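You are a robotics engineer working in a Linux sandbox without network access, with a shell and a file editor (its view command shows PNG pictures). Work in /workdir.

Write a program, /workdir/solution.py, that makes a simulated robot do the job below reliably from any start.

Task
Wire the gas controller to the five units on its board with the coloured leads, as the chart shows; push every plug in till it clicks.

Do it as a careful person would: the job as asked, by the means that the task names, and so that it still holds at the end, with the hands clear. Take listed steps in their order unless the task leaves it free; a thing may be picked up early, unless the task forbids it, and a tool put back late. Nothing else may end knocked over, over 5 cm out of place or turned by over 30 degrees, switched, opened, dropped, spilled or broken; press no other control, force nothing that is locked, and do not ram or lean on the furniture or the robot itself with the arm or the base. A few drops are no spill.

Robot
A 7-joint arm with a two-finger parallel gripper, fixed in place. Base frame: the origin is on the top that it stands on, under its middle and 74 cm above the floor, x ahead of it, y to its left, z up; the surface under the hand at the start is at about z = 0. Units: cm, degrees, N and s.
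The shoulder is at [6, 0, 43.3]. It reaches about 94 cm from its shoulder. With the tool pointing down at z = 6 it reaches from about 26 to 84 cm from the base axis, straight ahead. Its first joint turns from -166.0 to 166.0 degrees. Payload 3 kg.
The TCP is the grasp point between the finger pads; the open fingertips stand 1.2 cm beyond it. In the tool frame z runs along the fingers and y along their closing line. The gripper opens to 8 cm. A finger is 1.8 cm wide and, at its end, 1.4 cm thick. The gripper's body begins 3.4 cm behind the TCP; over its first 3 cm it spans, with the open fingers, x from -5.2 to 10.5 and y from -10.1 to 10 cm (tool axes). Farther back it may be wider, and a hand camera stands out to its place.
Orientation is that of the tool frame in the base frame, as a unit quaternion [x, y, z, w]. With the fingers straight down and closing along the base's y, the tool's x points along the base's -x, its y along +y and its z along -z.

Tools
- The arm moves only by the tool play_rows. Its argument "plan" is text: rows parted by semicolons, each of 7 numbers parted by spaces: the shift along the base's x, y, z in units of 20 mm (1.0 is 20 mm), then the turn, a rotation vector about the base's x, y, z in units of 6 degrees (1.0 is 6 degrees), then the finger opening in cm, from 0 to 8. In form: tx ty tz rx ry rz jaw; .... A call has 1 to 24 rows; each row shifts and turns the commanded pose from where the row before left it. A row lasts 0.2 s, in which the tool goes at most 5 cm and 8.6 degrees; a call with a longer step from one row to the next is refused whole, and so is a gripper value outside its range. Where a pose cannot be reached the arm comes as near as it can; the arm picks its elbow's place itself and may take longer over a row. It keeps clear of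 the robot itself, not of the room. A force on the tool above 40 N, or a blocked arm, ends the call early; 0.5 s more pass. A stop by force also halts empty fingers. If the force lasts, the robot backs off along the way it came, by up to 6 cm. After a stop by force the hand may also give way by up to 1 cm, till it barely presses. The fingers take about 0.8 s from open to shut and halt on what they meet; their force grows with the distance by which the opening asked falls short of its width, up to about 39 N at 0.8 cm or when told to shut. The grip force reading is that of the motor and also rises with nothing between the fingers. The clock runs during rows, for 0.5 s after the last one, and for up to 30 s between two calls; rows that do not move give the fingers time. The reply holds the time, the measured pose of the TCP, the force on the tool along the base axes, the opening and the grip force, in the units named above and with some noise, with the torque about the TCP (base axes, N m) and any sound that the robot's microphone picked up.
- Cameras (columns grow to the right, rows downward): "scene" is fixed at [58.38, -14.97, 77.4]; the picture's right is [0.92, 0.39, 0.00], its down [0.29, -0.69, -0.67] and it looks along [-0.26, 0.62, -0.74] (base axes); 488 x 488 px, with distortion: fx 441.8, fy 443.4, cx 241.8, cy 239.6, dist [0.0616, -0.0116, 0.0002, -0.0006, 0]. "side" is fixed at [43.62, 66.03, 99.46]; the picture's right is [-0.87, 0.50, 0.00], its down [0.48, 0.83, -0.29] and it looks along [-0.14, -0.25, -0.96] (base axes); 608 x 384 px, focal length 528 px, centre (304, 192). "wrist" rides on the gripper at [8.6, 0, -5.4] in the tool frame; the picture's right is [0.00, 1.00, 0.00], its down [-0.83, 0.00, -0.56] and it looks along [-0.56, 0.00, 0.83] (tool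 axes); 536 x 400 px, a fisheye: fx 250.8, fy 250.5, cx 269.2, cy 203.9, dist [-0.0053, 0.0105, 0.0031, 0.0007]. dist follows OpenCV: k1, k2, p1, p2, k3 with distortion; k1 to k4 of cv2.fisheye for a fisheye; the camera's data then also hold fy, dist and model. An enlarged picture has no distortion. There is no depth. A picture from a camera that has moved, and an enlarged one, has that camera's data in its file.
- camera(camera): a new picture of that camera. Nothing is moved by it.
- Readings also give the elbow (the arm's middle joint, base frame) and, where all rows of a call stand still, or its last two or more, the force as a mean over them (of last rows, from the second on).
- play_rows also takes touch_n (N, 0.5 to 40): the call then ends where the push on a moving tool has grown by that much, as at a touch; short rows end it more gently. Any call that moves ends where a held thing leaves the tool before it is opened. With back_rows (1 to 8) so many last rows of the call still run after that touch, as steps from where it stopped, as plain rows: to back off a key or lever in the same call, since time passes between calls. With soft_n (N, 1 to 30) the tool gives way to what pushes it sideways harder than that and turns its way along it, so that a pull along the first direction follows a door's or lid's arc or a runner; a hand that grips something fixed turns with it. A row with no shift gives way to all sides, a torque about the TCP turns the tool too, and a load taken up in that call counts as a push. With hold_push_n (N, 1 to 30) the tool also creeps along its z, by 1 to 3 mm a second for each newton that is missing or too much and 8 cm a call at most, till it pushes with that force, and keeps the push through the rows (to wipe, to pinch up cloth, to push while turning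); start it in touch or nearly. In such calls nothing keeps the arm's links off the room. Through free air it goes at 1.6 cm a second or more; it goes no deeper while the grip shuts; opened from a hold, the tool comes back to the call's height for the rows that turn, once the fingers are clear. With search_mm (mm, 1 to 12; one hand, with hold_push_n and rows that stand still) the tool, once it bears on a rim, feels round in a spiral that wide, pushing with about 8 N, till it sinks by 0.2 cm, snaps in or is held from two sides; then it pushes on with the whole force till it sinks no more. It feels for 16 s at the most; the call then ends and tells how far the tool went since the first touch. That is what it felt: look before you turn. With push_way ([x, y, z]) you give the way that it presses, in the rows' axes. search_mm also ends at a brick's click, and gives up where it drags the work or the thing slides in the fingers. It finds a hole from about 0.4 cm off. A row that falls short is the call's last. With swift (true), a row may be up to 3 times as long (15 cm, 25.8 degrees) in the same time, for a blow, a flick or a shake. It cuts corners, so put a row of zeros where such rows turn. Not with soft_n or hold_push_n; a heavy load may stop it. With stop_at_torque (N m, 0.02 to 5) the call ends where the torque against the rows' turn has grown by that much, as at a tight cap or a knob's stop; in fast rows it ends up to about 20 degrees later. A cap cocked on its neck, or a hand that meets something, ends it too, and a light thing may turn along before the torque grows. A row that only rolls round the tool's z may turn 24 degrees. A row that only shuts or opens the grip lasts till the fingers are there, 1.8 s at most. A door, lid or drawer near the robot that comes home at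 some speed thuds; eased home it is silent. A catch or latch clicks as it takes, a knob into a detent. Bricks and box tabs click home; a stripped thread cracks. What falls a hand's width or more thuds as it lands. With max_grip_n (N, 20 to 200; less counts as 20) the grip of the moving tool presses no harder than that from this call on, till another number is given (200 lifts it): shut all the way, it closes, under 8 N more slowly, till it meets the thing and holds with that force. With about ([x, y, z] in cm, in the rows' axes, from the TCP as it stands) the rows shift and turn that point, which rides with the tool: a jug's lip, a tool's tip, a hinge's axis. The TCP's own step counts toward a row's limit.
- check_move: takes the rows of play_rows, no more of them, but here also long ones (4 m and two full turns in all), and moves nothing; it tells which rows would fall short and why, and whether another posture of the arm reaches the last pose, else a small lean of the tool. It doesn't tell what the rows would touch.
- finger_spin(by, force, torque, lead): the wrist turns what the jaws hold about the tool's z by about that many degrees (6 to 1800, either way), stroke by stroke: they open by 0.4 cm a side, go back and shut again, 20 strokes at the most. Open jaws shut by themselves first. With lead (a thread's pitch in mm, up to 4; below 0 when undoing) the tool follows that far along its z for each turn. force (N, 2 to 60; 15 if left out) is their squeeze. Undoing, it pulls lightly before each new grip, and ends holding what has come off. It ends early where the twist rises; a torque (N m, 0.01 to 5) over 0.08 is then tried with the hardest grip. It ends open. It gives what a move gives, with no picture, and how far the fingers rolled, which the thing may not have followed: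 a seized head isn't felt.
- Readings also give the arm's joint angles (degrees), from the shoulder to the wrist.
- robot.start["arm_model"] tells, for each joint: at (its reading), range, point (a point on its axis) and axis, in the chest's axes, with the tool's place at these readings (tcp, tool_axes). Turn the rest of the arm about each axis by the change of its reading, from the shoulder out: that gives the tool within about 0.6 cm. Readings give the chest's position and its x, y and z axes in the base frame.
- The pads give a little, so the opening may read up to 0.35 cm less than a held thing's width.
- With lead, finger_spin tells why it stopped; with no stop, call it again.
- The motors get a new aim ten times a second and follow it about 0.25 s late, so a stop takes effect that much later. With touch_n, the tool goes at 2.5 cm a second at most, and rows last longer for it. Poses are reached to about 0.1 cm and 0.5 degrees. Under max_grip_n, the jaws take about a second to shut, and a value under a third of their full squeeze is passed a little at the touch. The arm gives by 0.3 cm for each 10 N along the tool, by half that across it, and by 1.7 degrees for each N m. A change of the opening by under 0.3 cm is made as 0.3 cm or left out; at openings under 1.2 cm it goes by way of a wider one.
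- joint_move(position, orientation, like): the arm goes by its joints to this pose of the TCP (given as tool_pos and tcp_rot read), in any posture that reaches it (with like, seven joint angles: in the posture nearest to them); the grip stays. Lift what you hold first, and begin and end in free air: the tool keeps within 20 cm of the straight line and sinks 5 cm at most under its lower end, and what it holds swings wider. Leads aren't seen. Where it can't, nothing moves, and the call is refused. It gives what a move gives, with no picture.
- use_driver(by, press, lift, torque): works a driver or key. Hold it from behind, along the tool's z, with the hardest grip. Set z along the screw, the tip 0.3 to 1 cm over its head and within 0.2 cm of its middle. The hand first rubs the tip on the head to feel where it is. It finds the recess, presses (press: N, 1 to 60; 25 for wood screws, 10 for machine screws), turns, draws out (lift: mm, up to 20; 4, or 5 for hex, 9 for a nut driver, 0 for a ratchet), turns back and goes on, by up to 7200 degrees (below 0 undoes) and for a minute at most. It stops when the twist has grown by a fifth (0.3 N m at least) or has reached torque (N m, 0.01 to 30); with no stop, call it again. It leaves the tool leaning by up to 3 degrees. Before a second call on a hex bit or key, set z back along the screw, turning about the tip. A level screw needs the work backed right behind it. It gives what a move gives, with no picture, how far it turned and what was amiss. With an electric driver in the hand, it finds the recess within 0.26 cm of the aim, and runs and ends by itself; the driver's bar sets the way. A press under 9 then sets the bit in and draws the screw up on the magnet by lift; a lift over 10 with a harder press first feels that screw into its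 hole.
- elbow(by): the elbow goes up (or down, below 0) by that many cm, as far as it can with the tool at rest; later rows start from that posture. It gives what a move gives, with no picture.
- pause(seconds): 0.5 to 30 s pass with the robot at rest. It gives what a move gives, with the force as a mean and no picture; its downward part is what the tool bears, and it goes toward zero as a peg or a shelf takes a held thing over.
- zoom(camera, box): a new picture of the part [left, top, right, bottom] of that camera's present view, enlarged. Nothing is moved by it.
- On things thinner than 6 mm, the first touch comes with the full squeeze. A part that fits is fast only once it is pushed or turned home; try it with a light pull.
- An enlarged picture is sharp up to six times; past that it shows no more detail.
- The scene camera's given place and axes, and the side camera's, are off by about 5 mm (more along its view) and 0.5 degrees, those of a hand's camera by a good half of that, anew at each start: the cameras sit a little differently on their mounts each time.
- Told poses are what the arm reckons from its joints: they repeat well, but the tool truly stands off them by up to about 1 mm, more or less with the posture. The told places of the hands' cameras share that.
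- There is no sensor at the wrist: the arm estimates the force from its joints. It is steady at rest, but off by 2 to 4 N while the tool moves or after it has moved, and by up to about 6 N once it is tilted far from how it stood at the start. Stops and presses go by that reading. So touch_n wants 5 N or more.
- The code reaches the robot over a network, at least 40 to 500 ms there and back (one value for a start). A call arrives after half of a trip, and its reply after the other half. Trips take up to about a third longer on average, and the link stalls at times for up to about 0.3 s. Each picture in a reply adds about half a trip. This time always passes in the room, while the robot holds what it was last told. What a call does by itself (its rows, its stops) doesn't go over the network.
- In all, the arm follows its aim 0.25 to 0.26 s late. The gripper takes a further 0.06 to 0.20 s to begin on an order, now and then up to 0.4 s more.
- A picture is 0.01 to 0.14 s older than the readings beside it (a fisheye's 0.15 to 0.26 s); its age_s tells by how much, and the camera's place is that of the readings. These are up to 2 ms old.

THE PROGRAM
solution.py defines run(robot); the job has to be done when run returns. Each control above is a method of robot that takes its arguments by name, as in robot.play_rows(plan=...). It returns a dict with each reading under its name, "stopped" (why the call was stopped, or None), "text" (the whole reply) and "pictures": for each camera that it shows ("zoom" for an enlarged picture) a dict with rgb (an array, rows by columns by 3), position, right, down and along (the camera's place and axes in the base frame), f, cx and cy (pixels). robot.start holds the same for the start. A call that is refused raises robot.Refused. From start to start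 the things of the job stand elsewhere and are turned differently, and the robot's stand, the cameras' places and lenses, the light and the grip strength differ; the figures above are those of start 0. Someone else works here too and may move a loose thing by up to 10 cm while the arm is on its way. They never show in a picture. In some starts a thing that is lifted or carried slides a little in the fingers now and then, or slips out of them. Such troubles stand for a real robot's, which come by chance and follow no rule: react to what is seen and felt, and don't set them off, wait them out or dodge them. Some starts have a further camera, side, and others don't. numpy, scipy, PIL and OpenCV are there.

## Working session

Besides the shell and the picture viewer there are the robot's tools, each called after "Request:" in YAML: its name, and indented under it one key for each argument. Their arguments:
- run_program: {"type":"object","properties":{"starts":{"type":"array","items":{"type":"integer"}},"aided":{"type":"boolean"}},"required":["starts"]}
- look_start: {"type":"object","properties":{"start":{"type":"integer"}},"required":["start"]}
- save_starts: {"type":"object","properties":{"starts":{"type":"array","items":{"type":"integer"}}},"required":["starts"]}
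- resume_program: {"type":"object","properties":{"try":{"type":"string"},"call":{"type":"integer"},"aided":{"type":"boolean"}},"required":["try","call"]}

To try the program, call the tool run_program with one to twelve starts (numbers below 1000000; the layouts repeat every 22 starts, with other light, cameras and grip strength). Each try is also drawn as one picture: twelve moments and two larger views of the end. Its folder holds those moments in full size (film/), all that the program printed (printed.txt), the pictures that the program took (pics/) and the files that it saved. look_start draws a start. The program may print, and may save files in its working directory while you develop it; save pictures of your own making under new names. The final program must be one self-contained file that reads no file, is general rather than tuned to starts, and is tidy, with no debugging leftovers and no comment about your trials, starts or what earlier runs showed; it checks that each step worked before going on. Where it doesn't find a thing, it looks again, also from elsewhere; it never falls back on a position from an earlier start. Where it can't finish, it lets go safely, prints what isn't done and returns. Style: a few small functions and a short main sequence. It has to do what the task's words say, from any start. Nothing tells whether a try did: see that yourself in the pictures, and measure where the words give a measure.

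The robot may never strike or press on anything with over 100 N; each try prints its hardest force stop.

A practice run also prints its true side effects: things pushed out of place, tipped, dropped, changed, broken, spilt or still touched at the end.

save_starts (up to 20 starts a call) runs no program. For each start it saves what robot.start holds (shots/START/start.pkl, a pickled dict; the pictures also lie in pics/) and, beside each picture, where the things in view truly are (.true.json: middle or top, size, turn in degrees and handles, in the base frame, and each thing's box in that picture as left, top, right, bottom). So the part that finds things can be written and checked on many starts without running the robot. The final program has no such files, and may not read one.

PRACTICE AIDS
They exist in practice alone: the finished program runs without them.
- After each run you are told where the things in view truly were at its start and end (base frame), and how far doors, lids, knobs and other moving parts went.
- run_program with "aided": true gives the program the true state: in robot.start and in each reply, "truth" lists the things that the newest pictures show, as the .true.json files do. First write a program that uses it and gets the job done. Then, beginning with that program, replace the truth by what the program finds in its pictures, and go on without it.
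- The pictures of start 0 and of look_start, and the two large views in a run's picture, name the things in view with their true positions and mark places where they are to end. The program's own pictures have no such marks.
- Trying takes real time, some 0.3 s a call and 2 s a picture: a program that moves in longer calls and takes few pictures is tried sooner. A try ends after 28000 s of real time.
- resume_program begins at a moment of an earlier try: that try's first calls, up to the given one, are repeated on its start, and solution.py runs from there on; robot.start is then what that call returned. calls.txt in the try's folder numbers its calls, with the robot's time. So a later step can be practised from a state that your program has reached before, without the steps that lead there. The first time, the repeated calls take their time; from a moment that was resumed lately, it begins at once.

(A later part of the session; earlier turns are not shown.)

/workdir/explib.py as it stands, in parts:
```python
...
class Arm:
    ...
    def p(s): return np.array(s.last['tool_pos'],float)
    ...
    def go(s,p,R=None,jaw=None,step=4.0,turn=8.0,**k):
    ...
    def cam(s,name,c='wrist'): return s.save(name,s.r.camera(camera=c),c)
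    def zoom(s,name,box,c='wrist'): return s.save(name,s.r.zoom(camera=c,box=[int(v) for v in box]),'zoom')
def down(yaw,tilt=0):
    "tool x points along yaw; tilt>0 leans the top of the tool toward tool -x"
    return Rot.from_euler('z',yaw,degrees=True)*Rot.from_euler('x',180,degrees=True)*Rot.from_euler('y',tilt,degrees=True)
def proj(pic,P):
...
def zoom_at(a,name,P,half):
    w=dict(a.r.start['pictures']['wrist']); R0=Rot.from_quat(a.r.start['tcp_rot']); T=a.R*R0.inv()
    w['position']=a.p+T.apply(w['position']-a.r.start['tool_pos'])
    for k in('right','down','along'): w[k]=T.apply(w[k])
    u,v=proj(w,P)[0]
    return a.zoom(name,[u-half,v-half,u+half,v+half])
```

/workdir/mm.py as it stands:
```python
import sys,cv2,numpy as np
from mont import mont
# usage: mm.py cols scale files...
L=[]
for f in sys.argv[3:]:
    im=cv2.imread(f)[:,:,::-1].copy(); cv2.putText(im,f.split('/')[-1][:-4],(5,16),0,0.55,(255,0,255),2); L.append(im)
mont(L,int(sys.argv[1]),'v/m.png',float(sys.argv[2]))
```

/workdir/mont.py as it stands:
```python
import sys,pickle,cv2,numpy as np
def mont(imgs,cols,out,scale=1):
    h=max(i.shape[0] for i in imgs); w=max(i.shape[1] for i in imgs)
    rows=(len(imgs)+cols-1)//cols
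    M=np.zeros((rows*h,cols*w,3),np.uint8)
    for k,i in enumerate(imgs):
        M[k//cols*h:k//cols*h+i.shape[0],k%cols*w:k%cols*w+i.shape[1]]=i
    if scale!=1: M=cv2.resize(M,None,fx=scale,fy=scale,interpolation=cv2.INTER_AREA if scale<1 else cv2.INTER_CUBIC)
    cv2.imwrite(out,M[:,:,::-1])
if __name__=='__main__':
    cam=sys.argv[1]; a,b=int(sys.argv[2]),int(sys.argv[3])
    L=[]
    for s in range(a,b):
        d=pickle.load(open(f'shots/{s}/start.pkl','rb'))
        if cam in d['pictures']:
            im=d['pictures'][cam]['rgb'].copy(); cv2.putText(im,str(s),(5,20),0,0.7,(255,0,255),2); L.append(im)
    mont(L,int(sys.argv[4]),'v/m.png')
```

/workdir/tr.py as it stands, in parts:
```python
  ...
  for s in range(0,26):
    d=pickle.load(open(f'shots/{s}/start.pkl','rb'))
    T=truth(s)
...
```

View /workdir/v/m.png

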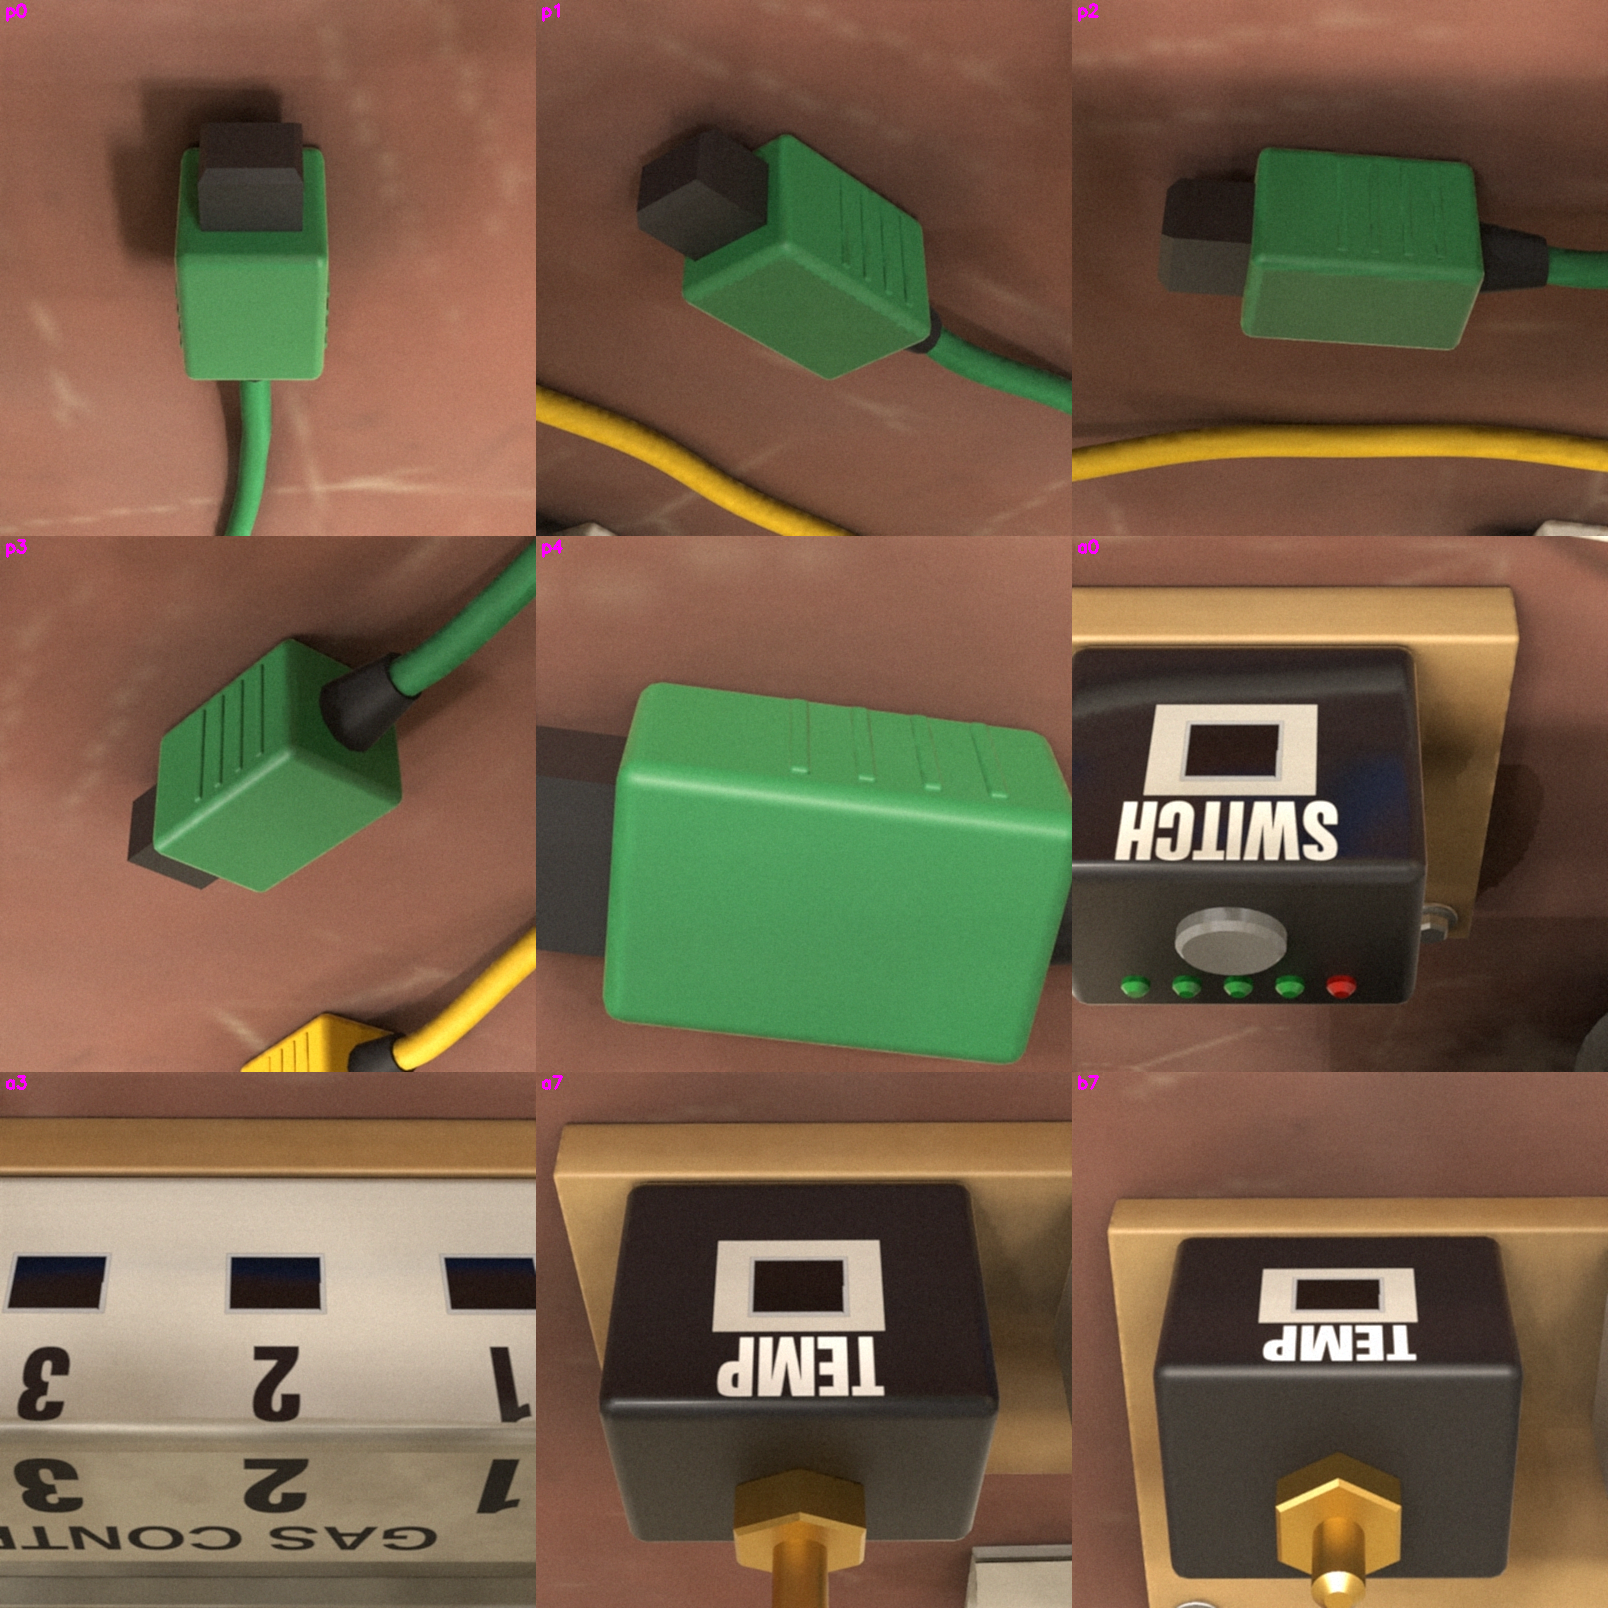

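```bash
cd /workdir; cat > tri.py <<'E'
import pickle,numpy as np,cv2
from explib import proj
from scipy.optimize import least_squares
D='runs/006_start0/'
def ray(p,u,v):
    d=p['right']*(u-p['cx'])/p['f']+p['down']*(v-p['cy'])/p['f']+p['along']; return d/np.linalg.norm(d)
def holes(p):
    g=p['rgb'].astype(np.float32).mean(2); g=cv2.GaussianBlur(g,(0,0),1)
    m=(g<100).astype(np.uint8); n,l,st,c=cv2.connectedComponentsWithStats(m)
    out=[]
    for i in range(1,n):
        x,y,w,h,a=st[i]
        if x>0 and x+w<536 and 60<w<130 and 20<h<80 and a>0.75*w*h: out.append((c[i],w,h,a))
    return sorted(out,key=lambda o:abs(o[0][0]-268))
def tri(obs):
    r=least_squares(lambda P:np.concatenate([proj(p,P)[0]-uv for p,uv in obs]),[19,obs[0][0]['position'][1],3]); return r.x,np.abs(r.fun).max()
if __name__=='__main__':
  for i in range(8):
    a,b=[pickle.load(open(D+'%s%d.pkl'%(k,i),'rb')) for k in 'ab']
    ha,hb=holes(a),holes(b)
    for x in ha:
        best=min((tri([(a,x[0]),(b,y[0])]) for y in hb),key=lambda t:t[1],default=None)
        if best:
            P=best[0]; sx=np.abs(np.diff(proj(a,[P,P+[0,.1,0]]),axis=0)[0,0])*10; sz=np.abs(np.diff(proj(a,[P,P+[0,0,.1]]),axis=0)[0,1])*10
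            print(i,P.round(2),round(best[1],1),'h',round(x[2]/sz,2),'w',round(x[3]/x[2]/sx,2))
E
python3 tri.py; python3 - <<'E'
import pickle,numpy as np
from tri import *
D='runs/006_start0/'
L=lambda n:pickle.load(open(D+n+'.pkl','rb'))
def on(p,u,v,ax,val):
    d=ray(p,u,v); return (p['position']+d*(val-p['position'][ax])/d[ax]).round(2)
a7,b7,a0,a3=L('a7'),L('b7'),L('a0'),L('a3')
T=lambda *o:print([np.round(x,2) for x in tri(o)])
print('board corner top, bottom'); T((a7,(555-536,1173-1072)),(b7,(1109-1072,1229-1072))); T((a7,(563-536,1124-1072)),(b7,(1113-1072,1200-1072)))
print('temp top front corners'); T((a7,(602-536,1408-1072)),(b7,(1156-1072,1372-1072)));T((a7,(997-536,1403-1072)),(b7,(1521-1072,1368-1072)))
print('temp back'); T((a7,(633-536,1540-1072)),(b7,(1174-1072,1577-1072)))
print('frame'); T((a7,(718-536,1241-1072)),(b7,(1263-1072,1269-1072)));T((a7,(885-536,1330-1072)),(b7,(1417-1072,1321-1072)))
print('nut top'); T((a7,(800-536,1513-1072)),(b7,(1338-1072,1480-1072)))
p0,p1,p2,p3=[L('p%d'%i) for i in range(4)]
print('plug p2: top face at z=1.6')
for uv in[(1250,262),(1480,272),(1243,337),(1460,350)]: print(on(p2,uv[0]-1072,uv[1],2,1.6))
print('p0 top');
for uv in[(177,258),(328,258),(186,380),(323,380)]: print(on(p0,*uv,2,1.6))
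print('nose'); T((p0,(199,231)),(p1,(683-536+11,260))); T((p0,(302,231)),(p1,(767-536,222)));T((p0,(302,183)),(p1,(700-536,190)));T((p0,(199,183)),(p1,(638-536,212)));T((p0,(302,123)),(p1,(712-536,128)))
E
```

```text
0 [19.99 19.63  3.44] 1.2 h 0.89 w 1.28
1 [19.9  28.64  3.34] 0.1 h 0.91 w 1.31
2 [19.99 38.74  3.44] 0.7 h 0.88 w 1.29
3 [19.91 41.97  3.38] 2.1 h 0.9 w 1.29
3 [19.88 45.14  3.36] 2.3 h 0.9 w 1.29
4 [19.86 45.18  3.3 ] 0.1 h 0.91 w 1.29
4 [19.84 48.35  3.3 ] 0.3 h 0.91 w 1.29
5 [19.88 60.14  3.34] 0.6 h 0.91 w 1.26
6 [19.82 67.67  3.29] 0.5 h 0.91 w 1.27
7 [19.82 75.17  3.26] 0.9 h 0.92 w 1.28
board corner top, bottom
[array([19.74, 79.11,  0.98]), np.float64(1.15)]
[array([19.7 , 79.17, -0.15]), np.float64(2.2)]
temp top front corners
[array([19.57, 77.85,  5.08]), np.float64(1.97)]
[array([19.62, 72.43,  5.05]), np.float64(0.08)]
temp back
[array([15.5 , 77.87,  5.13]), np.float64(1.4)]
frame
[array([19.77, 76.39,  2.39]), np.float64(0.9)]
[array([19.77, 73.93,  3.99]), np.float64(1.13)]
nut top
[array([18.19, 75.15,  5.93]), np.float64(1.39)]
plug p2: top face at z=1.6
[45.58 58.71  1.6 ]
[45.36 56.11  1.6 ]
[43.96 58.87  1.6 ]
[43.64 56.24  1.6 ]
p0 top
[43.67 59.03  1.6 ]
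[45.33 58.79  1.6 ]
[43.28 56.38  1.6 ]
[44.97 56.14  1.6 ]
nose
[array([43.87, 58.84,  1.12]), np.float64(4.7)]
[array([45.05, 58.67,  1.12]), np.float64(4.74)]
[array([45.18, 59.74,  1.23]), np.float64(4.82)]
[array([44.05, 59.78,  1.06]), np.float64(12.07)]
[array([45.19, 59.64,  0.39]), np.float64(4.72)]
```

```bash
cd /workdir; cat >> explib.py <<'E'
def brief(tag,r):
    extra=[l for l in r['text'].split('\n') if l.split(':')[0] not in('time','tool_pos','tcp_rot','ft_force','torque','finger_gap','finger_force','joint angles','elbow','chest position','chest axes','joints allow a turn about the tool\'s z of')]
    print(tag,r['time'],r['tool_pos'],'F',r['ft_force'],'gap',r['finger_gap'],r['finger_force'],'j7',r['joint angles'][6],r['stopped'],extra)
def tplug(rep,col,near):
    return min((t for t in rep['truth'] if t['name']==col+' plug'),key=lambda t:np.linalg.norm(np.array(t['centre'][:2])-near))
E
cat explib.py > solution.py; cat >> solution.py <<'E'
def run(robot):
    a=Arm(robot)
    a.go([30,45,35],down(225))
    TILT=-10
    for col,near,y in(('green',(44,57),38.75),('white',(33,53),41.95),('red',(32,68),45.15)):
        a.go([36,55,20],down(-90))
        r=robot.camera(camera='side'); t=tplug(r,col,near); print(t)
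        n=np.radians(t['yaw']+90); n=np.array([np.cos(n),np.sin(n),0]); R=down(t['yaw']-90,TILT)
        P=np.array(t['centre'])-0.3*n; P[2]=1.55
        a.go(P+[0,0,5],R,jaw=3.2); a.go(P,R,step=1.5); brief('down',a.last)
        zoom_at(a,col+'0',P,60)
        a.go(P,R,jaw=0); brief('shut',a.last)
        a.go(P+[0,0,7],R,step=2); brief('up',a.last); zoom_at(a,col+'1',a.p-[0,0,.7],46)
        R=down(0,TILT)
        a.go([28,y,9],R,step=2); a.go([27,y,4.15],R,step=2); brief('pre',a.last); zoom_at(a,col+'2',a.p-[0,0,.7],46); a.cam(col+'3'); a.cam(col+'4','scene')
        a.go([23.2,y,4.15],R,step=2); brief('near',a.last)
        for k in range(7):
            a.go([22.9-0.3*k,y,4.15],R); brief('in',a.last)
            if abs(a.last['ft_force'][0])>22: break
        zoom_at(a,col+'5',a.p-[0,0,.7],60)
        print(a.last.keys())
        a.go(a.p,R,jaw=2.2); brief('open',a.last)
        a.go(a.p+[0,0,8],R,step=1.5); brief('up',a.last); a.cam(col+'6')
    a.go([40,45,25],down(0),jaw=8); a.cam('end')
E
```

```text
(no output)
```

Request:
run_program:
  starts: [0]
  aided: true

```text
start 0: the program ran to its end; ended at 88 s after 78 calls; force stops 4, the hardest at 69 N; side effects: none; picture: runs/007_start0/film.png
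truly, at the start (base frame, cm): white lead middle [26.8, 30.2, 0.3]; white plug middle [20.9, 7.3, 0.8], turned 173.0 degrees; white plug middle [33.0, 53.0, 0.8], turned -15.0 degrees; green lead middle [41.1, 33.9, 0.3]; green plug middle [37.8, 10.3, 0.8], turned 172.0 degrees; green plug middle [44.5, 57.6, 0.8], turned -8.0 degrees; blue lead middle [24.3, 40.7, 0.4]; blue plug middle [26.7, 17.0, 0.8], turned -173.0 degrees; blue plug middle [23.6, 64.6, 0.8], turned 0.0 degrees; red lead middle [32.2, 44.8, 0.3]; red plug middle [31.9, 20.9, 0.8], turned 179.0 degrees; red plug middle [32.6, 68.7, 0.8], turned -1.0 degrees; yellow lead middle [37.3, 42.3, 0.3]; yellow plug middle [36.1, 18.4, 0.8], turned 177.0 degrees; yellow plug middle [38.4, 66.2, 0.8], turned -3.0 degrees; wiring chart middle [-5.7, 48.9, 13.3], turned 92.0 degrees
truly, at the end (base frame, cm): white lead middle [27.1, 28.8, 0.8]; white plug middle [20.9, 7.8, 0.8], turned 173.0 degrees; white plug middle [21.3, 41.8, 3.3], turned 90.0 degrees; green lead middle [37.5, 26.4, 1.1]; green plug middle [36.9, 6.1, 0.8], turned 150.0 degrees; green plug middle [21.2, 38.5, 3.5], turned 87.0 degrees; blue lead middle [24.6, 40.7, 0.4]; blue plug middle [26.8, 16.9, 0.8], turned -176.0 degrees; blue plug middle [23.6, 64.6, 0.8], turned 0.0 degrees; red lead middle [33.9, 32.8, 1.1]; red plug middle [29.4, 12.1, 0.8], turned 159.0 degrees; red plug middle [21.1, 45.0, 3.4], turned 90.0 degrees; yellow lead middle [37.3, 42.3, 0.3]; yellow plug middle [36.1, 18.4, 0.8], turned 177.0 degrees; yellow plug middle [38.4, 66.2, 0.8], turned -3.0 degrees
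measured one
{'name': 'red plug', 'centre': [32.6, 68.6, 0.8], 'size': [1.8, 1.6, 4.4], 'yaw': 4.0, 'tilt': 90, 'foot_top_z': [0.0, 1.6]}
down 64.2 [32.62, 68.3, 1.56] F [-0.6, 0.0, 0.4] gap 3.19 0.0 j7 -12.4 None ['stops so far: 3, the hardest at 69 N']
shut 65.9 [32.62, 68.3, 1.56] F [-0.9, 0.2, 0.7] gap 1.71 39.3 j7 -12.7 None ['stops so far: 3, the hardest at 69 N']
up 67.4 [32.62, 68.27, 8.52] F [-0.5, 0.0, -0.7] gap 1.71 38.9 j7 -12.2 None ['stops so far: 3, the hardest at 69 N']
pre 72.2 [27.02, 45.13, 4.15] F [-0.1, -1.3, 0.0] gap 1.71 38.8 j7 -84.1 None ['stops so far: 3, the hardest at 69 N']
near 74.4 [23.16, 45.18, 4.21] F [0.0, -0.4, 1.2] gap 1.71 39.4 j7 -78.4 None ['stops so far: 3, the hardest at 69 N']
in 75.3 [22.89, 45.15, 4.12] F [0.1, -0.8, 0.9] gap 1.71 39.1 j7 -78.8 None ['stops so far: 3, the hardest at 69 N']
in 76.3 [22.66, 45.18, 4.12] F [0.3, -0.4, 0.7] gap 1.71 38.8 j7 -77.6 None ['stops so far: 3, the hardest at 69 N']
in 77.2 [22.39, 45.07, 4.18] F [3.7, -1.4, 0.2] gap 1.71 39.2 j7 -77.0 None ['stops so far: 3, the hardest at 69 N']
in 78.1 [22.34, 45.04, 4.16] F [9.2, -4.2, 0.6] gap 1.71 39.0 j7 -77.8 None ['stops so far: 3, the hardest at 69 N']
in 79.0 [21.9, 45.01, 4.14] F [15.1, -8.3, 1.7] gap 1.71 38.7 j7 -76.8 None ['stops so far: 3, the hardest at 69 N']
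in 79.9 [21.49, 45.04, 4.14] F [15.9, -10.1, 3.1] gap 1.71 39.2 j7 -76.1 None ['heard: snap', 'stops so far: 3, the hardest at 69 N']
in 80.8 [21.45, 45.03, 4.14] F [23.0, -12.2, 3.2] gap 1.71 39.4 j7 -75.8 None ['stops so far: 3, the hardest at 69 N']
dict_keys(['stopped', 'text', 'time', 'tool_pos', 'tcp_rot', 'ft_force', 'torque', 'finger_gap', 'finger_force', 'joint angles', 'elbow', "joints allow a turn about the tool's z of", 'chest position', 'chest axes', 'stops so far', 'truth', 'pictures'])
open 83.0 [21.07, 45.26, 4.2] F [15.9, -8.1, 3.0] gap 2.29 3.2 j7 -75.7 None ['stops so far: 3, the hardest at 69 N']
STOP stopped in row 3: the force on the tool passed its limit at 40 N (the readings are from after the stop); the commanded pose is now the measured one
up 84.3 [21.05, 45.33, 5.86] F [1.6, 0.6, 1.2] gap 2.23 0.3 j7 -75.7 stopped in row 3: the force on the tool passed its limit at 40 N (the readings are from after the stop); the commanded pose is now the measured one ['stops so far: 4, the hardest at 69 N', 'stopped in row 3: the force on the tool passed its limit at 40 N (the readings are from after the stop); the commanded pose is now the measured one']
```

```bash
cd /workdir; D=runs/007_start0; cut -c1-260 $D/printed.txt | sed "s/'stops so far[^']*'//" | head -40; python3 mm.py 4 0.85 $D/white0.png $D/white1.png $D/white2.png $D/white5.png $D/white3.png $D/white4.png $D/red4.png $D/end.png
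```

```text
{'name': 'green plug', 'centre': [44.5, 57.6, 0.8], 'size': [1.8, 1.6, 4.4], 'yaw': -8.0, 'tilt': 90, 'foot_top_z': [0.0, 1.6]}
down 9.6 [44.44, 57.32, 1.57] F [-0.3, -0.5, 1.1] gap 3.19 0.0 j7 -17.0 None []
shut 11.3 [44.44, 57.28, 1.47] F [-0.6, -0.1, 0.3] gap 1.71 39.0 j7 -16.6 None []
up 13.0 [44.44, 57.32, 8.54] F [-0.6, -0.8, -0.1] gap 1.71 39.4 j7 -16.9 None []
pre 18.0 [26.97, 38.79, 4.09] F [-1.0, -1.1, -0.2] gap 1.74 39.4 j7 -87.9 None []
near 20.1 [23.2, 38.72, 4.18] F [0.6, -0.5, 0.3] gap 1.74 39.2 j7 -82.6 None []
in 21.0 [22.92, 38.77, 4.15] F [0.1, -0.9, 0.6] gap 1.74 39.0 j7 -81.0 None []
in 21.9 [22.59, 38.74, 4.14] F [0.2, -0.6, 0.5] gap 1.74 39.1 j7 -80.6 None []
in 22.8 [22.41, 38.72, 4.07] F [4.0, -2.2, -3.3] gap 1.74 38.6 j7 -80.0 None []
in 23.7 [22.27, 38.62, 4.05] F [8.3, -5.6, -4.7] gap 1.74 38.9 j7 -79.9 None []
in 24.6 [21.82, 38.62, 4.06] F [12.3, -8.4, -7.0] gap 1.71 39.1 j7 -79.2 None []
in 25.5 [21.45, 38.62, 4.07] F [13.2, -12.7, -9.3] gap 1.71 39.1 j7 -78.6 None ['heard: snap']
in 26.5 [21.36, 38.61, 4.09] F [19.2, -13.1, -9.5] gap 1.71 39.3 j7 -78.3 None []
dict_keys(['stopped', 'text', 'time', 'tool_pos', 'tcp_rot', 'ft_force', 'torque', 'finger_gap', 'finger_force', 'joint angles', 'elbow', "joints allow a turn about the tool's z of", 'chest position', 'chest axes', 'truth', 'pictures'])
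open 29.1 [21.1, 38.89, 4.28] F [15.2, -9.2, -5.7] gap 2.32 3.6 j7 -78.5 None []
STOP stopped in row 4: the force on the tool passed its limit at 40 N (the readings are from after the stop); the commanded pose is now the measured one
up 30.4 [21.09, 39.19, 6.46] F [0.5, -1.3, 0.3] gap 2.23 0.3 j7 -79.7 stopped in row 4: the force on the tool passed its limit at 40 N (the readings are from after the stop); the commanded pose is now the measured one [, '
{'name': 'white plug', 'centre': [33.0, 53.0, 0.8], 'size': [1.8, 1.6, 4.4], 'yaw': -15.0, 'tilt': 90, 'foot_top_z': [0.0, 1.6]}
down 37.5 [32.9, 52.73, 1.71] F [-0.1, -1.4, 5.1] gap 3.22 0.0 j7 8.2 None []
shut 39.2 [32.84, 52.84, 1.72] F [-1.5, 0.3, 6.5] gap 1.74 39.0 j7 8.1 None []
up 40.9 [32.97, 52.52, 8.21] F [-1.8, -0.4, -1.4] gap 1.74 39.1 j7 6.7 None []
pre 46.0 [27.02, 41.97, 4.05] F [-0.5, 0.0, 1.9] gap 1.74 39.1 j7 -83.8 None []
near 48.1 [23.2, 41.91, 4.21] F [0.4, -0.5, 0.5] gap 1.74 38.8 j7 -78.2 None []
in 49.0 [22.89, 42.0, 4.19] F [0.1, -1.5, 0.8] gap 1.74 39.1 j7 -77.8 None []
in 50.0 [22.61, 41.95, 4.09] F [-0.4, -0.8, 1.3] gap 1.74 38.8 j7 -76.4 None []
in 50.9 [22.45, 41.89, 4.24] F [3.5, -3.5, 2.3] gap 1.74 38.7 j7 -77.4 None []
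in 51.8 [22.4, 41.84, 4.24] F [11.4, -7.9, 4.2] gap 1.71 38.6 j7 -76.5 None []
in 52.7 [21.71, 41.81, 4.22] F [10.9, -12.6, 6.3] gap 1.71 39.0 j7 -75.6 None []
in 53.6 [21.5, 41.82, 4.23] F [10.6, -15.7, 10.5] gap 1.71 39.2 j7 -75.3 None ['heard: snap', ]
in 54.6 [21.45, 41.82, 4.23] F [18.4, -20.4, 14.4] gap 1.71 39.0 j7 -74.9 None []
dict_keys(['stopped', 'text', 'time', 'tool_pos', 'tcp_rot', 'ft_force', 'torque', 'finger_gap', 'finger_force', 'joint angles', 'elbow', "joints allow a turn about the tool's z of", 'chest position', 'chest axes', , 'truth', 'pictures'])
open 56.8 [21.09, 42.11, 4.05] F [12.7, -11.0, 7.9] gap 2.35 4.6 j7 -74.0 None []
STOP stopped in row 3: the force on the tool passed its limit at 47 N (the readings are from after the stop); the commanded pose is now the measured one
up 58.0 [21.1, 42.01, 4.33] F [-0.6, -1.7, 2.0] gap 2.23 0.4 j7 -74.0 stopped in row 3: the force on the tool passed its limit at 47 N (the readings are from after the stop); the commanded pose is now the measured one [, '
STOP stopped in row 3: the force on the tool passed its limit at 69 N (the readings are from after the stop); the commanded pose is now the measured one
{'name': 'red plug', 'centre': [32.6, 68.6, 0.8], 'size': [1.8, 1.6, 4.4], 'yaw': 4.0, 'tilt': 90, 'foot_top_z': [0.0, 1.6]}
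down 64.2 [32.62, 68.3, 1.56] F [-0.6, 0.0, 0.4] gap 3.19 0.0 j7 -12.4 None []
shut 65.9 [32.62, 68.3, 1.56] F [-0.9, 0.2, 0.7] gap 1.71 39.3 j7 -12.7 None []
up 67.4 [32.62, 68.27, 8.52] F [-0.5, 0.0, -0.7] gap 1.71 38.9 j7 -12.2 None []
pre 72.2 [27.02, 45.13, 4.15] F [-0.1, -1.3, 0.0] gap 1.71 38.8 j7 -84.1 None []
```

View /workdir/v/m.png

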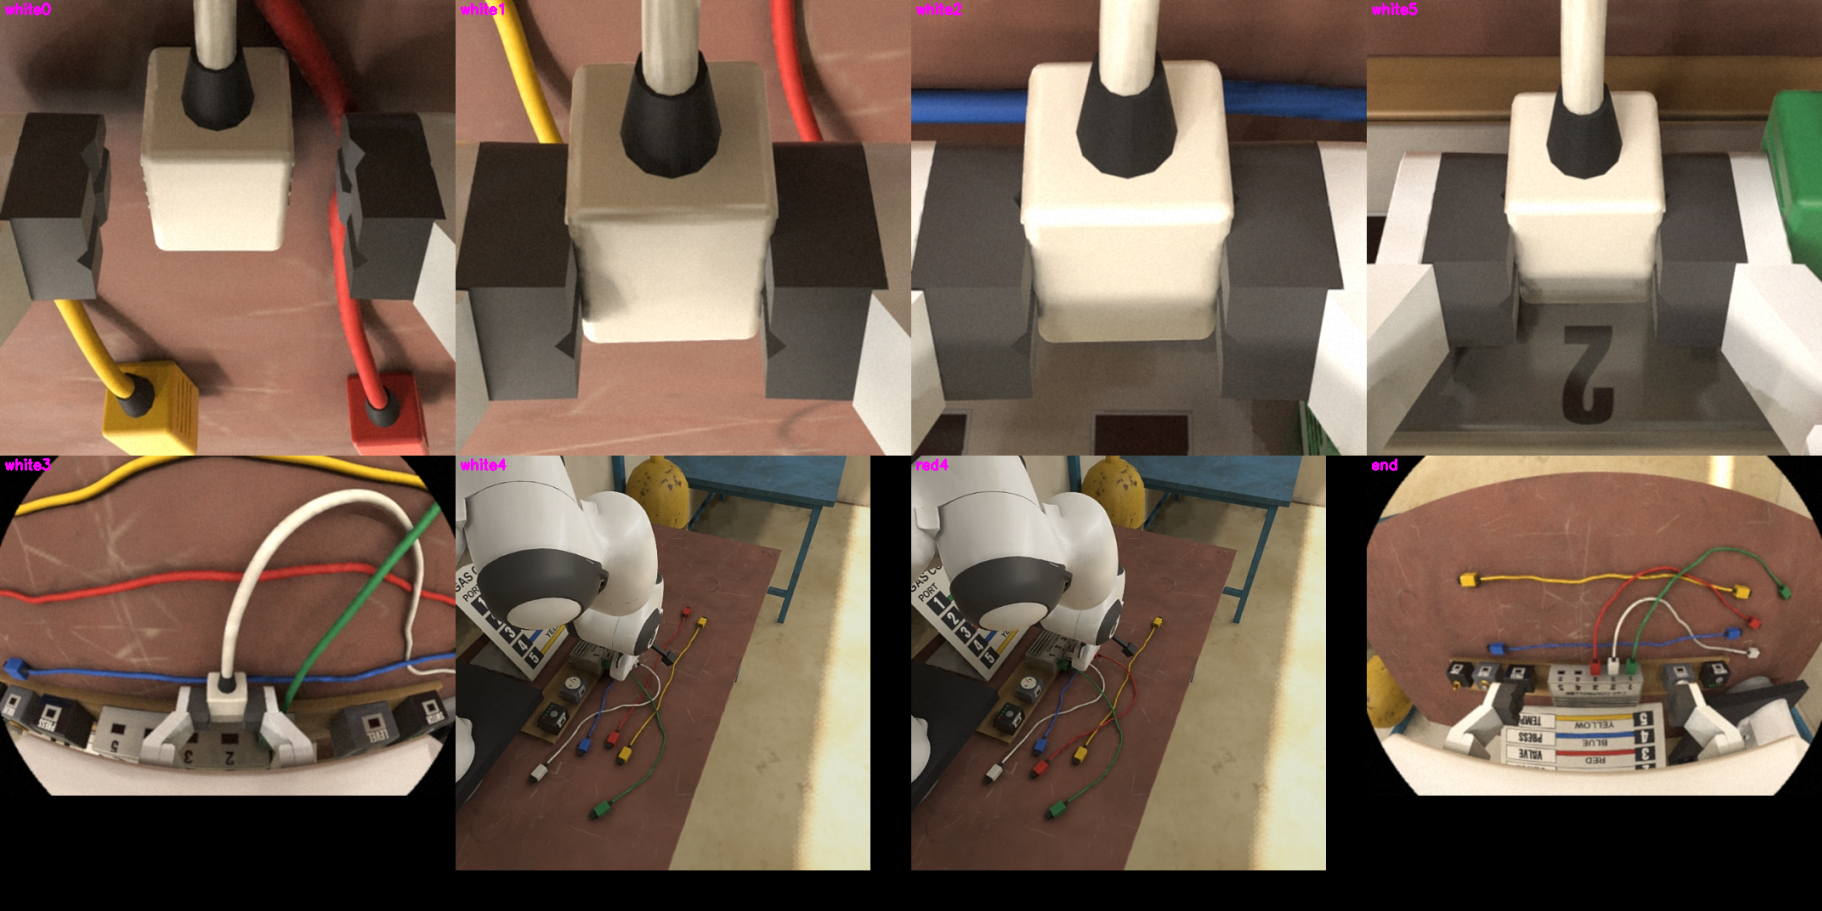

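```bash
cd /workdir; cat explib.py > solution.py; cat >> solution.py <<'E'
def run(robot):
    a=Arm(robot)
    a.go([30,45,35],down(225))
    a.go([30,45,30],down(300)); a.go([30,45,25],down(0))
    for i,y in enumerate([21,45,68]):
        a.go([27,y,12],down(0,-25)); zoom_at(a,'a%d'%i,[18,y,5],100)
        a.go([14,y+(6 if i==0 else 0),22],down(0,0)); zoom_at(a,'b%d'%i,[18,y,5],100)
        a.go([27,y,22])
    a.go([35,20,15],down(60,-20)); a.go([35,20,15],down(30,-20)); a.cam('c0'); zoom_at(a,'c1',[18,12,6],90)
    a.go([42,25,10],down(-90,0),jaw=0); 
    for c in('scene','side'):
        u,v=proj(robot.start['pictures'][c],a.p+[0,0,5])[0]; a.zoom('h'+c,[u-80,v-80,u+80,v+80],c)
    a.go([42,25,10],down(-60,0),jaw=0); 
    for c in('scene','side'):
        u,v=proj(robot.start['pictures'][c],a.p+[0,0,5])[0]; a.zoom('g'+c,[u-80,v-80,u+80,v+80],c)
    for plan in ['0 0 0 0 0 5 0','0 0 0 0 0 25 0; 0 0 0 0 0 5 0','-10 -8 0 0 0 0 0; 0 0 -4 0 0 0 0','0 25 0 0 0 0 0; 0 5 -4 0 0 0 0']:
        r=robot.check_move(plan=plan); print(r)
E
```

```text
(no output)
```

Request:
run_program:
  starts: [0]

```text
start 0: the program ran to its end; ended at 41 s after 32 calls; force stops 0; side effects: none; picture: runs/008_start0/film.png
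truly, at the start (base frame, cm): white lead middle [26.8, 30.2, 0.3]; white plug middle [20.9, 7.3, 0.8], turned 173.0 degrees; white plug middle [33.0, 53.0, 0.8], turned -15.0 degrees; green lead middle [41.1, 33.9, 0.3]; green plug middle [37.8, 10.3, 0.8], turned 172.0 degrees; green plug middle [44.5, 57.6, 0.8], turned -8.0 degrees; blue lead middle [24.3, 40.7, 0.4]; blue plug middle [26.7, 17.0, 0.8], turned -173.0 degrees; blue plug middle [23.6, 64.6, 0.8], turned 0.0 degrees; red lead middle [32.2, 44.8, 0.3]; red plug middle [31.9, 20.9, 0.8], turned 179.0 degrees; red plug middle [32.6, 68.7, 0.8], turned -1.0 degrees; yellow lead middle [37.3, 42.3, 0.3]; yellow plug middle [36.1, 18.4, 0.8], turned 177.0 degrees; yellow plug middle [38.4, 66.2, 0.8], turned -3.0 degrees; wiring chart middle [-5.7, 48.9, 13.3], turned 92.0 degrees
truly, at the end (base frame, cm): white lead middle [26.8, 30.2, 0.3]; white plug middle [20.9, 7.3, 0.8], turned 173.0 degrees; white plug middle [33.0, 53.0, 0.8], turned -15.0 degrees; green lead middle [41.1, 33.9, 0.3]; green plug middle [37.8, 10.3, 0.8], turned 172.0 degrees; green plug middle [44.5, 57.6, 0.8], turned -8.0 degrees; blue lead middle [24.3, 40.7, 0.4]; blue plug middle [26.7, 17.0, 0.8], turned -173.0 degrees; blue plug middle [23.6, 64.6, 0.8], turned 0.0 degrees; red lead middle [32.2, 44.8, 0.3]; red plug middle [31.9, 20.9, 0.8], turned 179.0 degrees; red plug middle [32.6, 68.7, 0.8], turned -1.0 degrees; yellow lead middle [37.3, 42.3, 0.3]; yellow plug middle [36.1, 18.4, 0.8], turned 177.0 degrees; yellow plug middle [38.4, 66.2, 0.8], turned -3.0 degrees
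{'stopped': None, 'text': 'every row is in reach', 'every row is in reach': '', 'pictures': {}}
{'stopped': None, 'text': 'every row is in reach', 'every row is in reach': '', 'pictures': {}}
{'stopped': None, 'text': "would fall short: row 1, 2 (row 1: the arm would meet the robot's body; short by 2.4 cm and 0.0 degrees; no clear posture reaches the last pose from here; it does with the tool turned by [-15.0, 26.0, 0.0] degrees about the base axes)", 'would fall short': "row 1, 2 (row 1: the arm would meet the robot's body; short by 2.4 cm and 0.0 degrees; no clear posture reaches the last pose from here; it does with the tool turned by [-15.0, 26.0, 0.0] degrees about the base axes)", 'pictures': {}}
{'stopped': None, 'text': 'would fall short: row 1, 2 (row 1: the arm is stretched; short by 4.0 cm and 0.0 degrees; no clear posture reaches the last pose from here)', 'would fall short': 'row 1, 2 (row 1: the arm is stretched; short by 4.0 cm and 0.0 degrees; no clear posture reaches the last pose from here)', 'pictures': {}}
```

```bash
cd /workdir; cat > ov.py <<'E'
import pickle,numpy as np,cv2,itertools
from explib import proj
from mont import mont
from scipy.spatial.transform import Rotation as Rot
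def box(im,pic,lo,hi,col=(0,255,0),T=None):
    C=np.array(list(itertools.product(*zip(lo,hi))),float)
    for i in range(8):
        for j in (1,2,4):
            if not i&j:
                P=np.linspace(C[i],C[i|j],12)
                if T: P=T(P)
                cv2.polylines(im,[np.round(proj(pic,P)*16).astype(np.int32)],False,col,1,cv2.LINE_AA,4)
L=lambda D,n:pickle.load(open(D+'/'+n+'.pkl','rb'))
if __name__=='__main__':
    out=[]
    for n in 'a0 a1 a2 c1 b0 b1 b2 c0 hscene hside gscene gside'.split():
        p=L('runs/008_start0',n); im=p['rgb'].copy()
        if n[0] in 'hg':
            T=lambda P:Rot.from_quat(p['tcp_rot']).apply(P)+p['tool_pos']
            box(im,p,[-3.2,-10,-6.4],[3.2,10,-3.4],T=T);box(im,p,[-5.2,-2,-6.4],[10.5,2,-3.4],(255,0,0),T=T)
        else:
            for y in(19.5,28.5,60,67.5,75): box(im,p,[15.4,y-2.75,1.2],[19.8,y+2.75,5.2])
            box(im,p,[11.8,45-8.5,1.2],[19.8,45+8.5,5.2])
        out.append(im)
    mont(out,4,'v/m.png',0.9)
E
python3 ov.py
```

```text
(no output)
```

View /workdir/v/m.png

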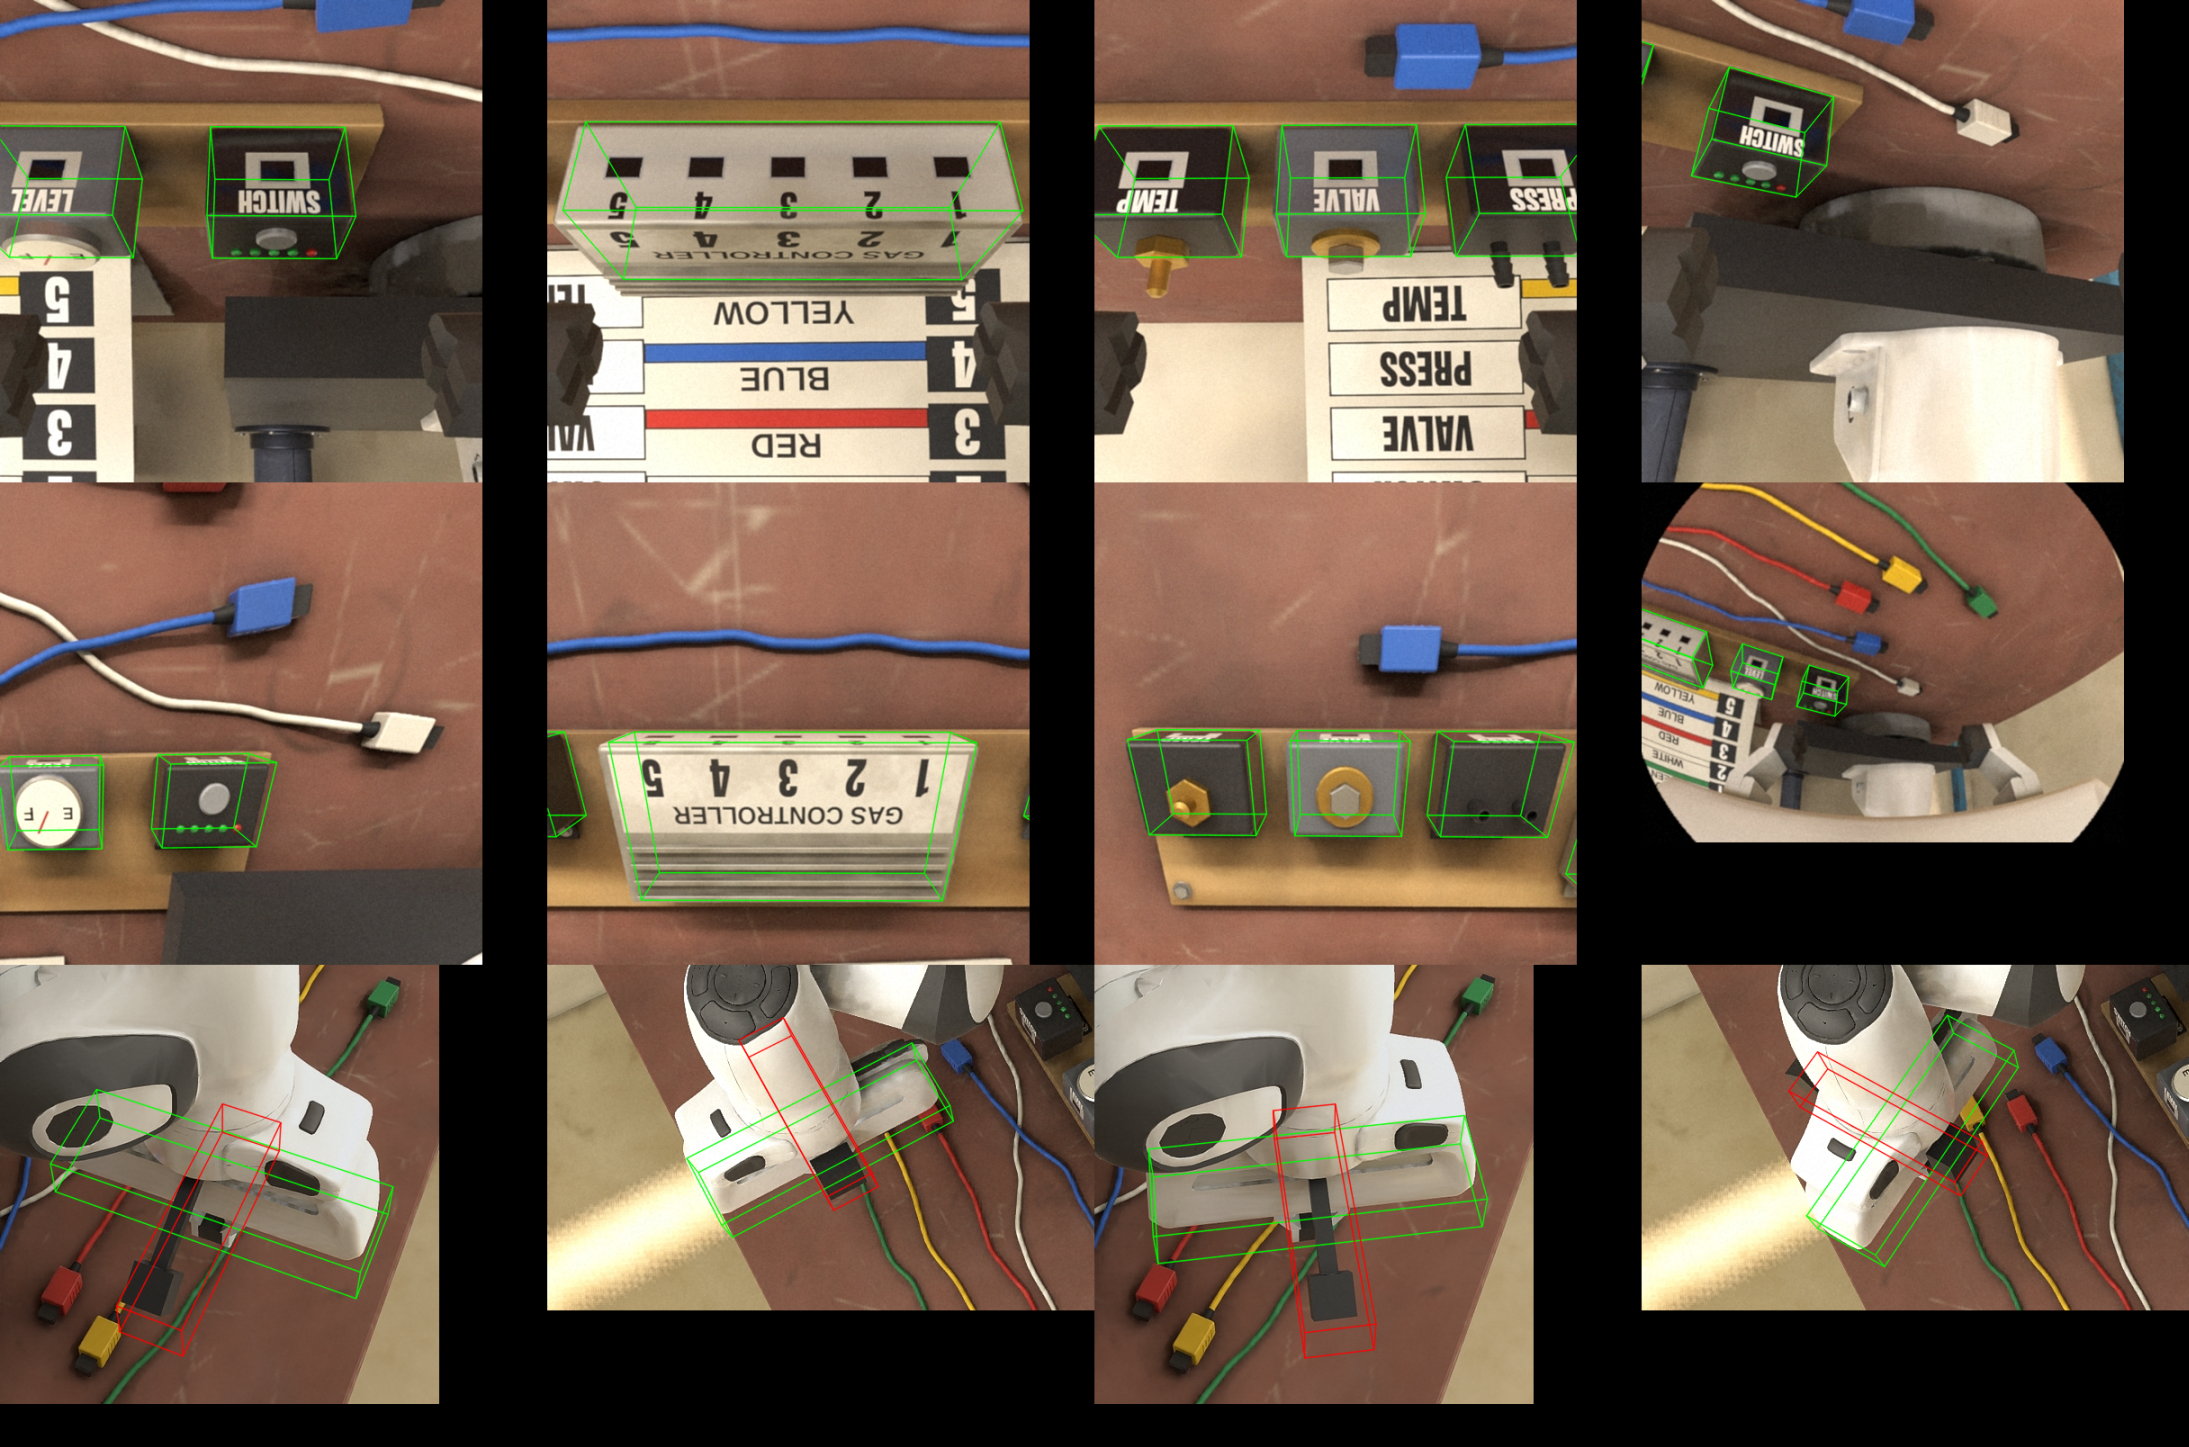

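```bash
cd /workdir; python3 - <<'E'
from tri import *
from ov import L
N='a0 a1 a2 c1 b0 b1 b2 c0'.split(); P={n:L('runs/008_start0',n) for n in N}
def o(n,u,v):
    k=N.index(n); return P[n],np.array([u/0.9-(k%4)*608,v/0.9-(k//4)*536])
def T(name,*obs): print(name,[np.round(x,2) for x in tri([o(*x) for x in obs])])
T('pin',('a2',1157,294),('b2',1181,805))
T('valve top',('a2',1346,265),('b2',1345,803))
T('barb',('a2',1504,283),('b2',1477,817));T('barb',('a2',1558,283),('b2',1530,817))
T('dial',('a0',40,255),('b0',47,814))
T('button',('a0',277,240),('b0',214,800))
T('plate top corner',('a0',224,377),('b0',172,872))
T('plate low corner',('a0',226,296),('c1',1692,212))
T('fin',('a1',592,290),('b1',622,852))
T('board end',('a0',382,125),('b0',271,752))
T('board back',('a0',366,226),('b0',244,909))
import pickle
from explib import proj
for s,pts in((4,[(211,512-488),(313,603-488)]),(5,[(693-488,596-488),(767-488,657-488)]),(13,[(597-488,77),(695-488,137)]),(2,[(1113-976,134),(1140-976,163)])):
    p=pickle.load(open(f'shots/{s}/start.pkl','rb'))['pictures']['scene']
    for u,v in pts:
        d=ray(p,u,v); print(s,(p['position']+d*(10-p['position'][2])/d[2]).round(1))
E
```

```text
pin [array([17.45, 74.98,  7.49]), np.float64(1.11)]
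valve top [array([17.29, 67.66,  6.29]), np.float64(0.75)]
barb [array([16.86, 61.42,  6.89]), np.float64(3.72)]
barb [array([16.87, 59.14,  6.92]), np.float64(0.22)]
dial [array([17.59, 28.91,  5.96]), np.float64(3.17)]
button [array([18. , 19.6,  5.4]), np.float64(2.38)]
plate top corner [array([15.63, 22.02, 10.06]), np.float64(14.18)]
plate low corner [array([14.02, 21.63,  6.51]), np.float64(0.27)]
fin [array([15.15, 53.51,  6.77]), np.float64(3.53)]
board end [array([19.82, 15.26,  1.1 ]), np.float64(1.64)]
board back [array([ 8.88, 13.81,  0.59]), np.float64(7.74)]
4 [-25.3 -11.7  10. ]
4 [20.3 -5.6 10. ]
5 [ 13.8 -11.8  10. ]
5 [ 9.3 25.2 10. ]
13 [ 14.3 -12.8  10. ]
13 [13.4 20.  10. ]
2 [ 15.9 -11.8  10. ]
2 [21.5  7.1 10. ]
```

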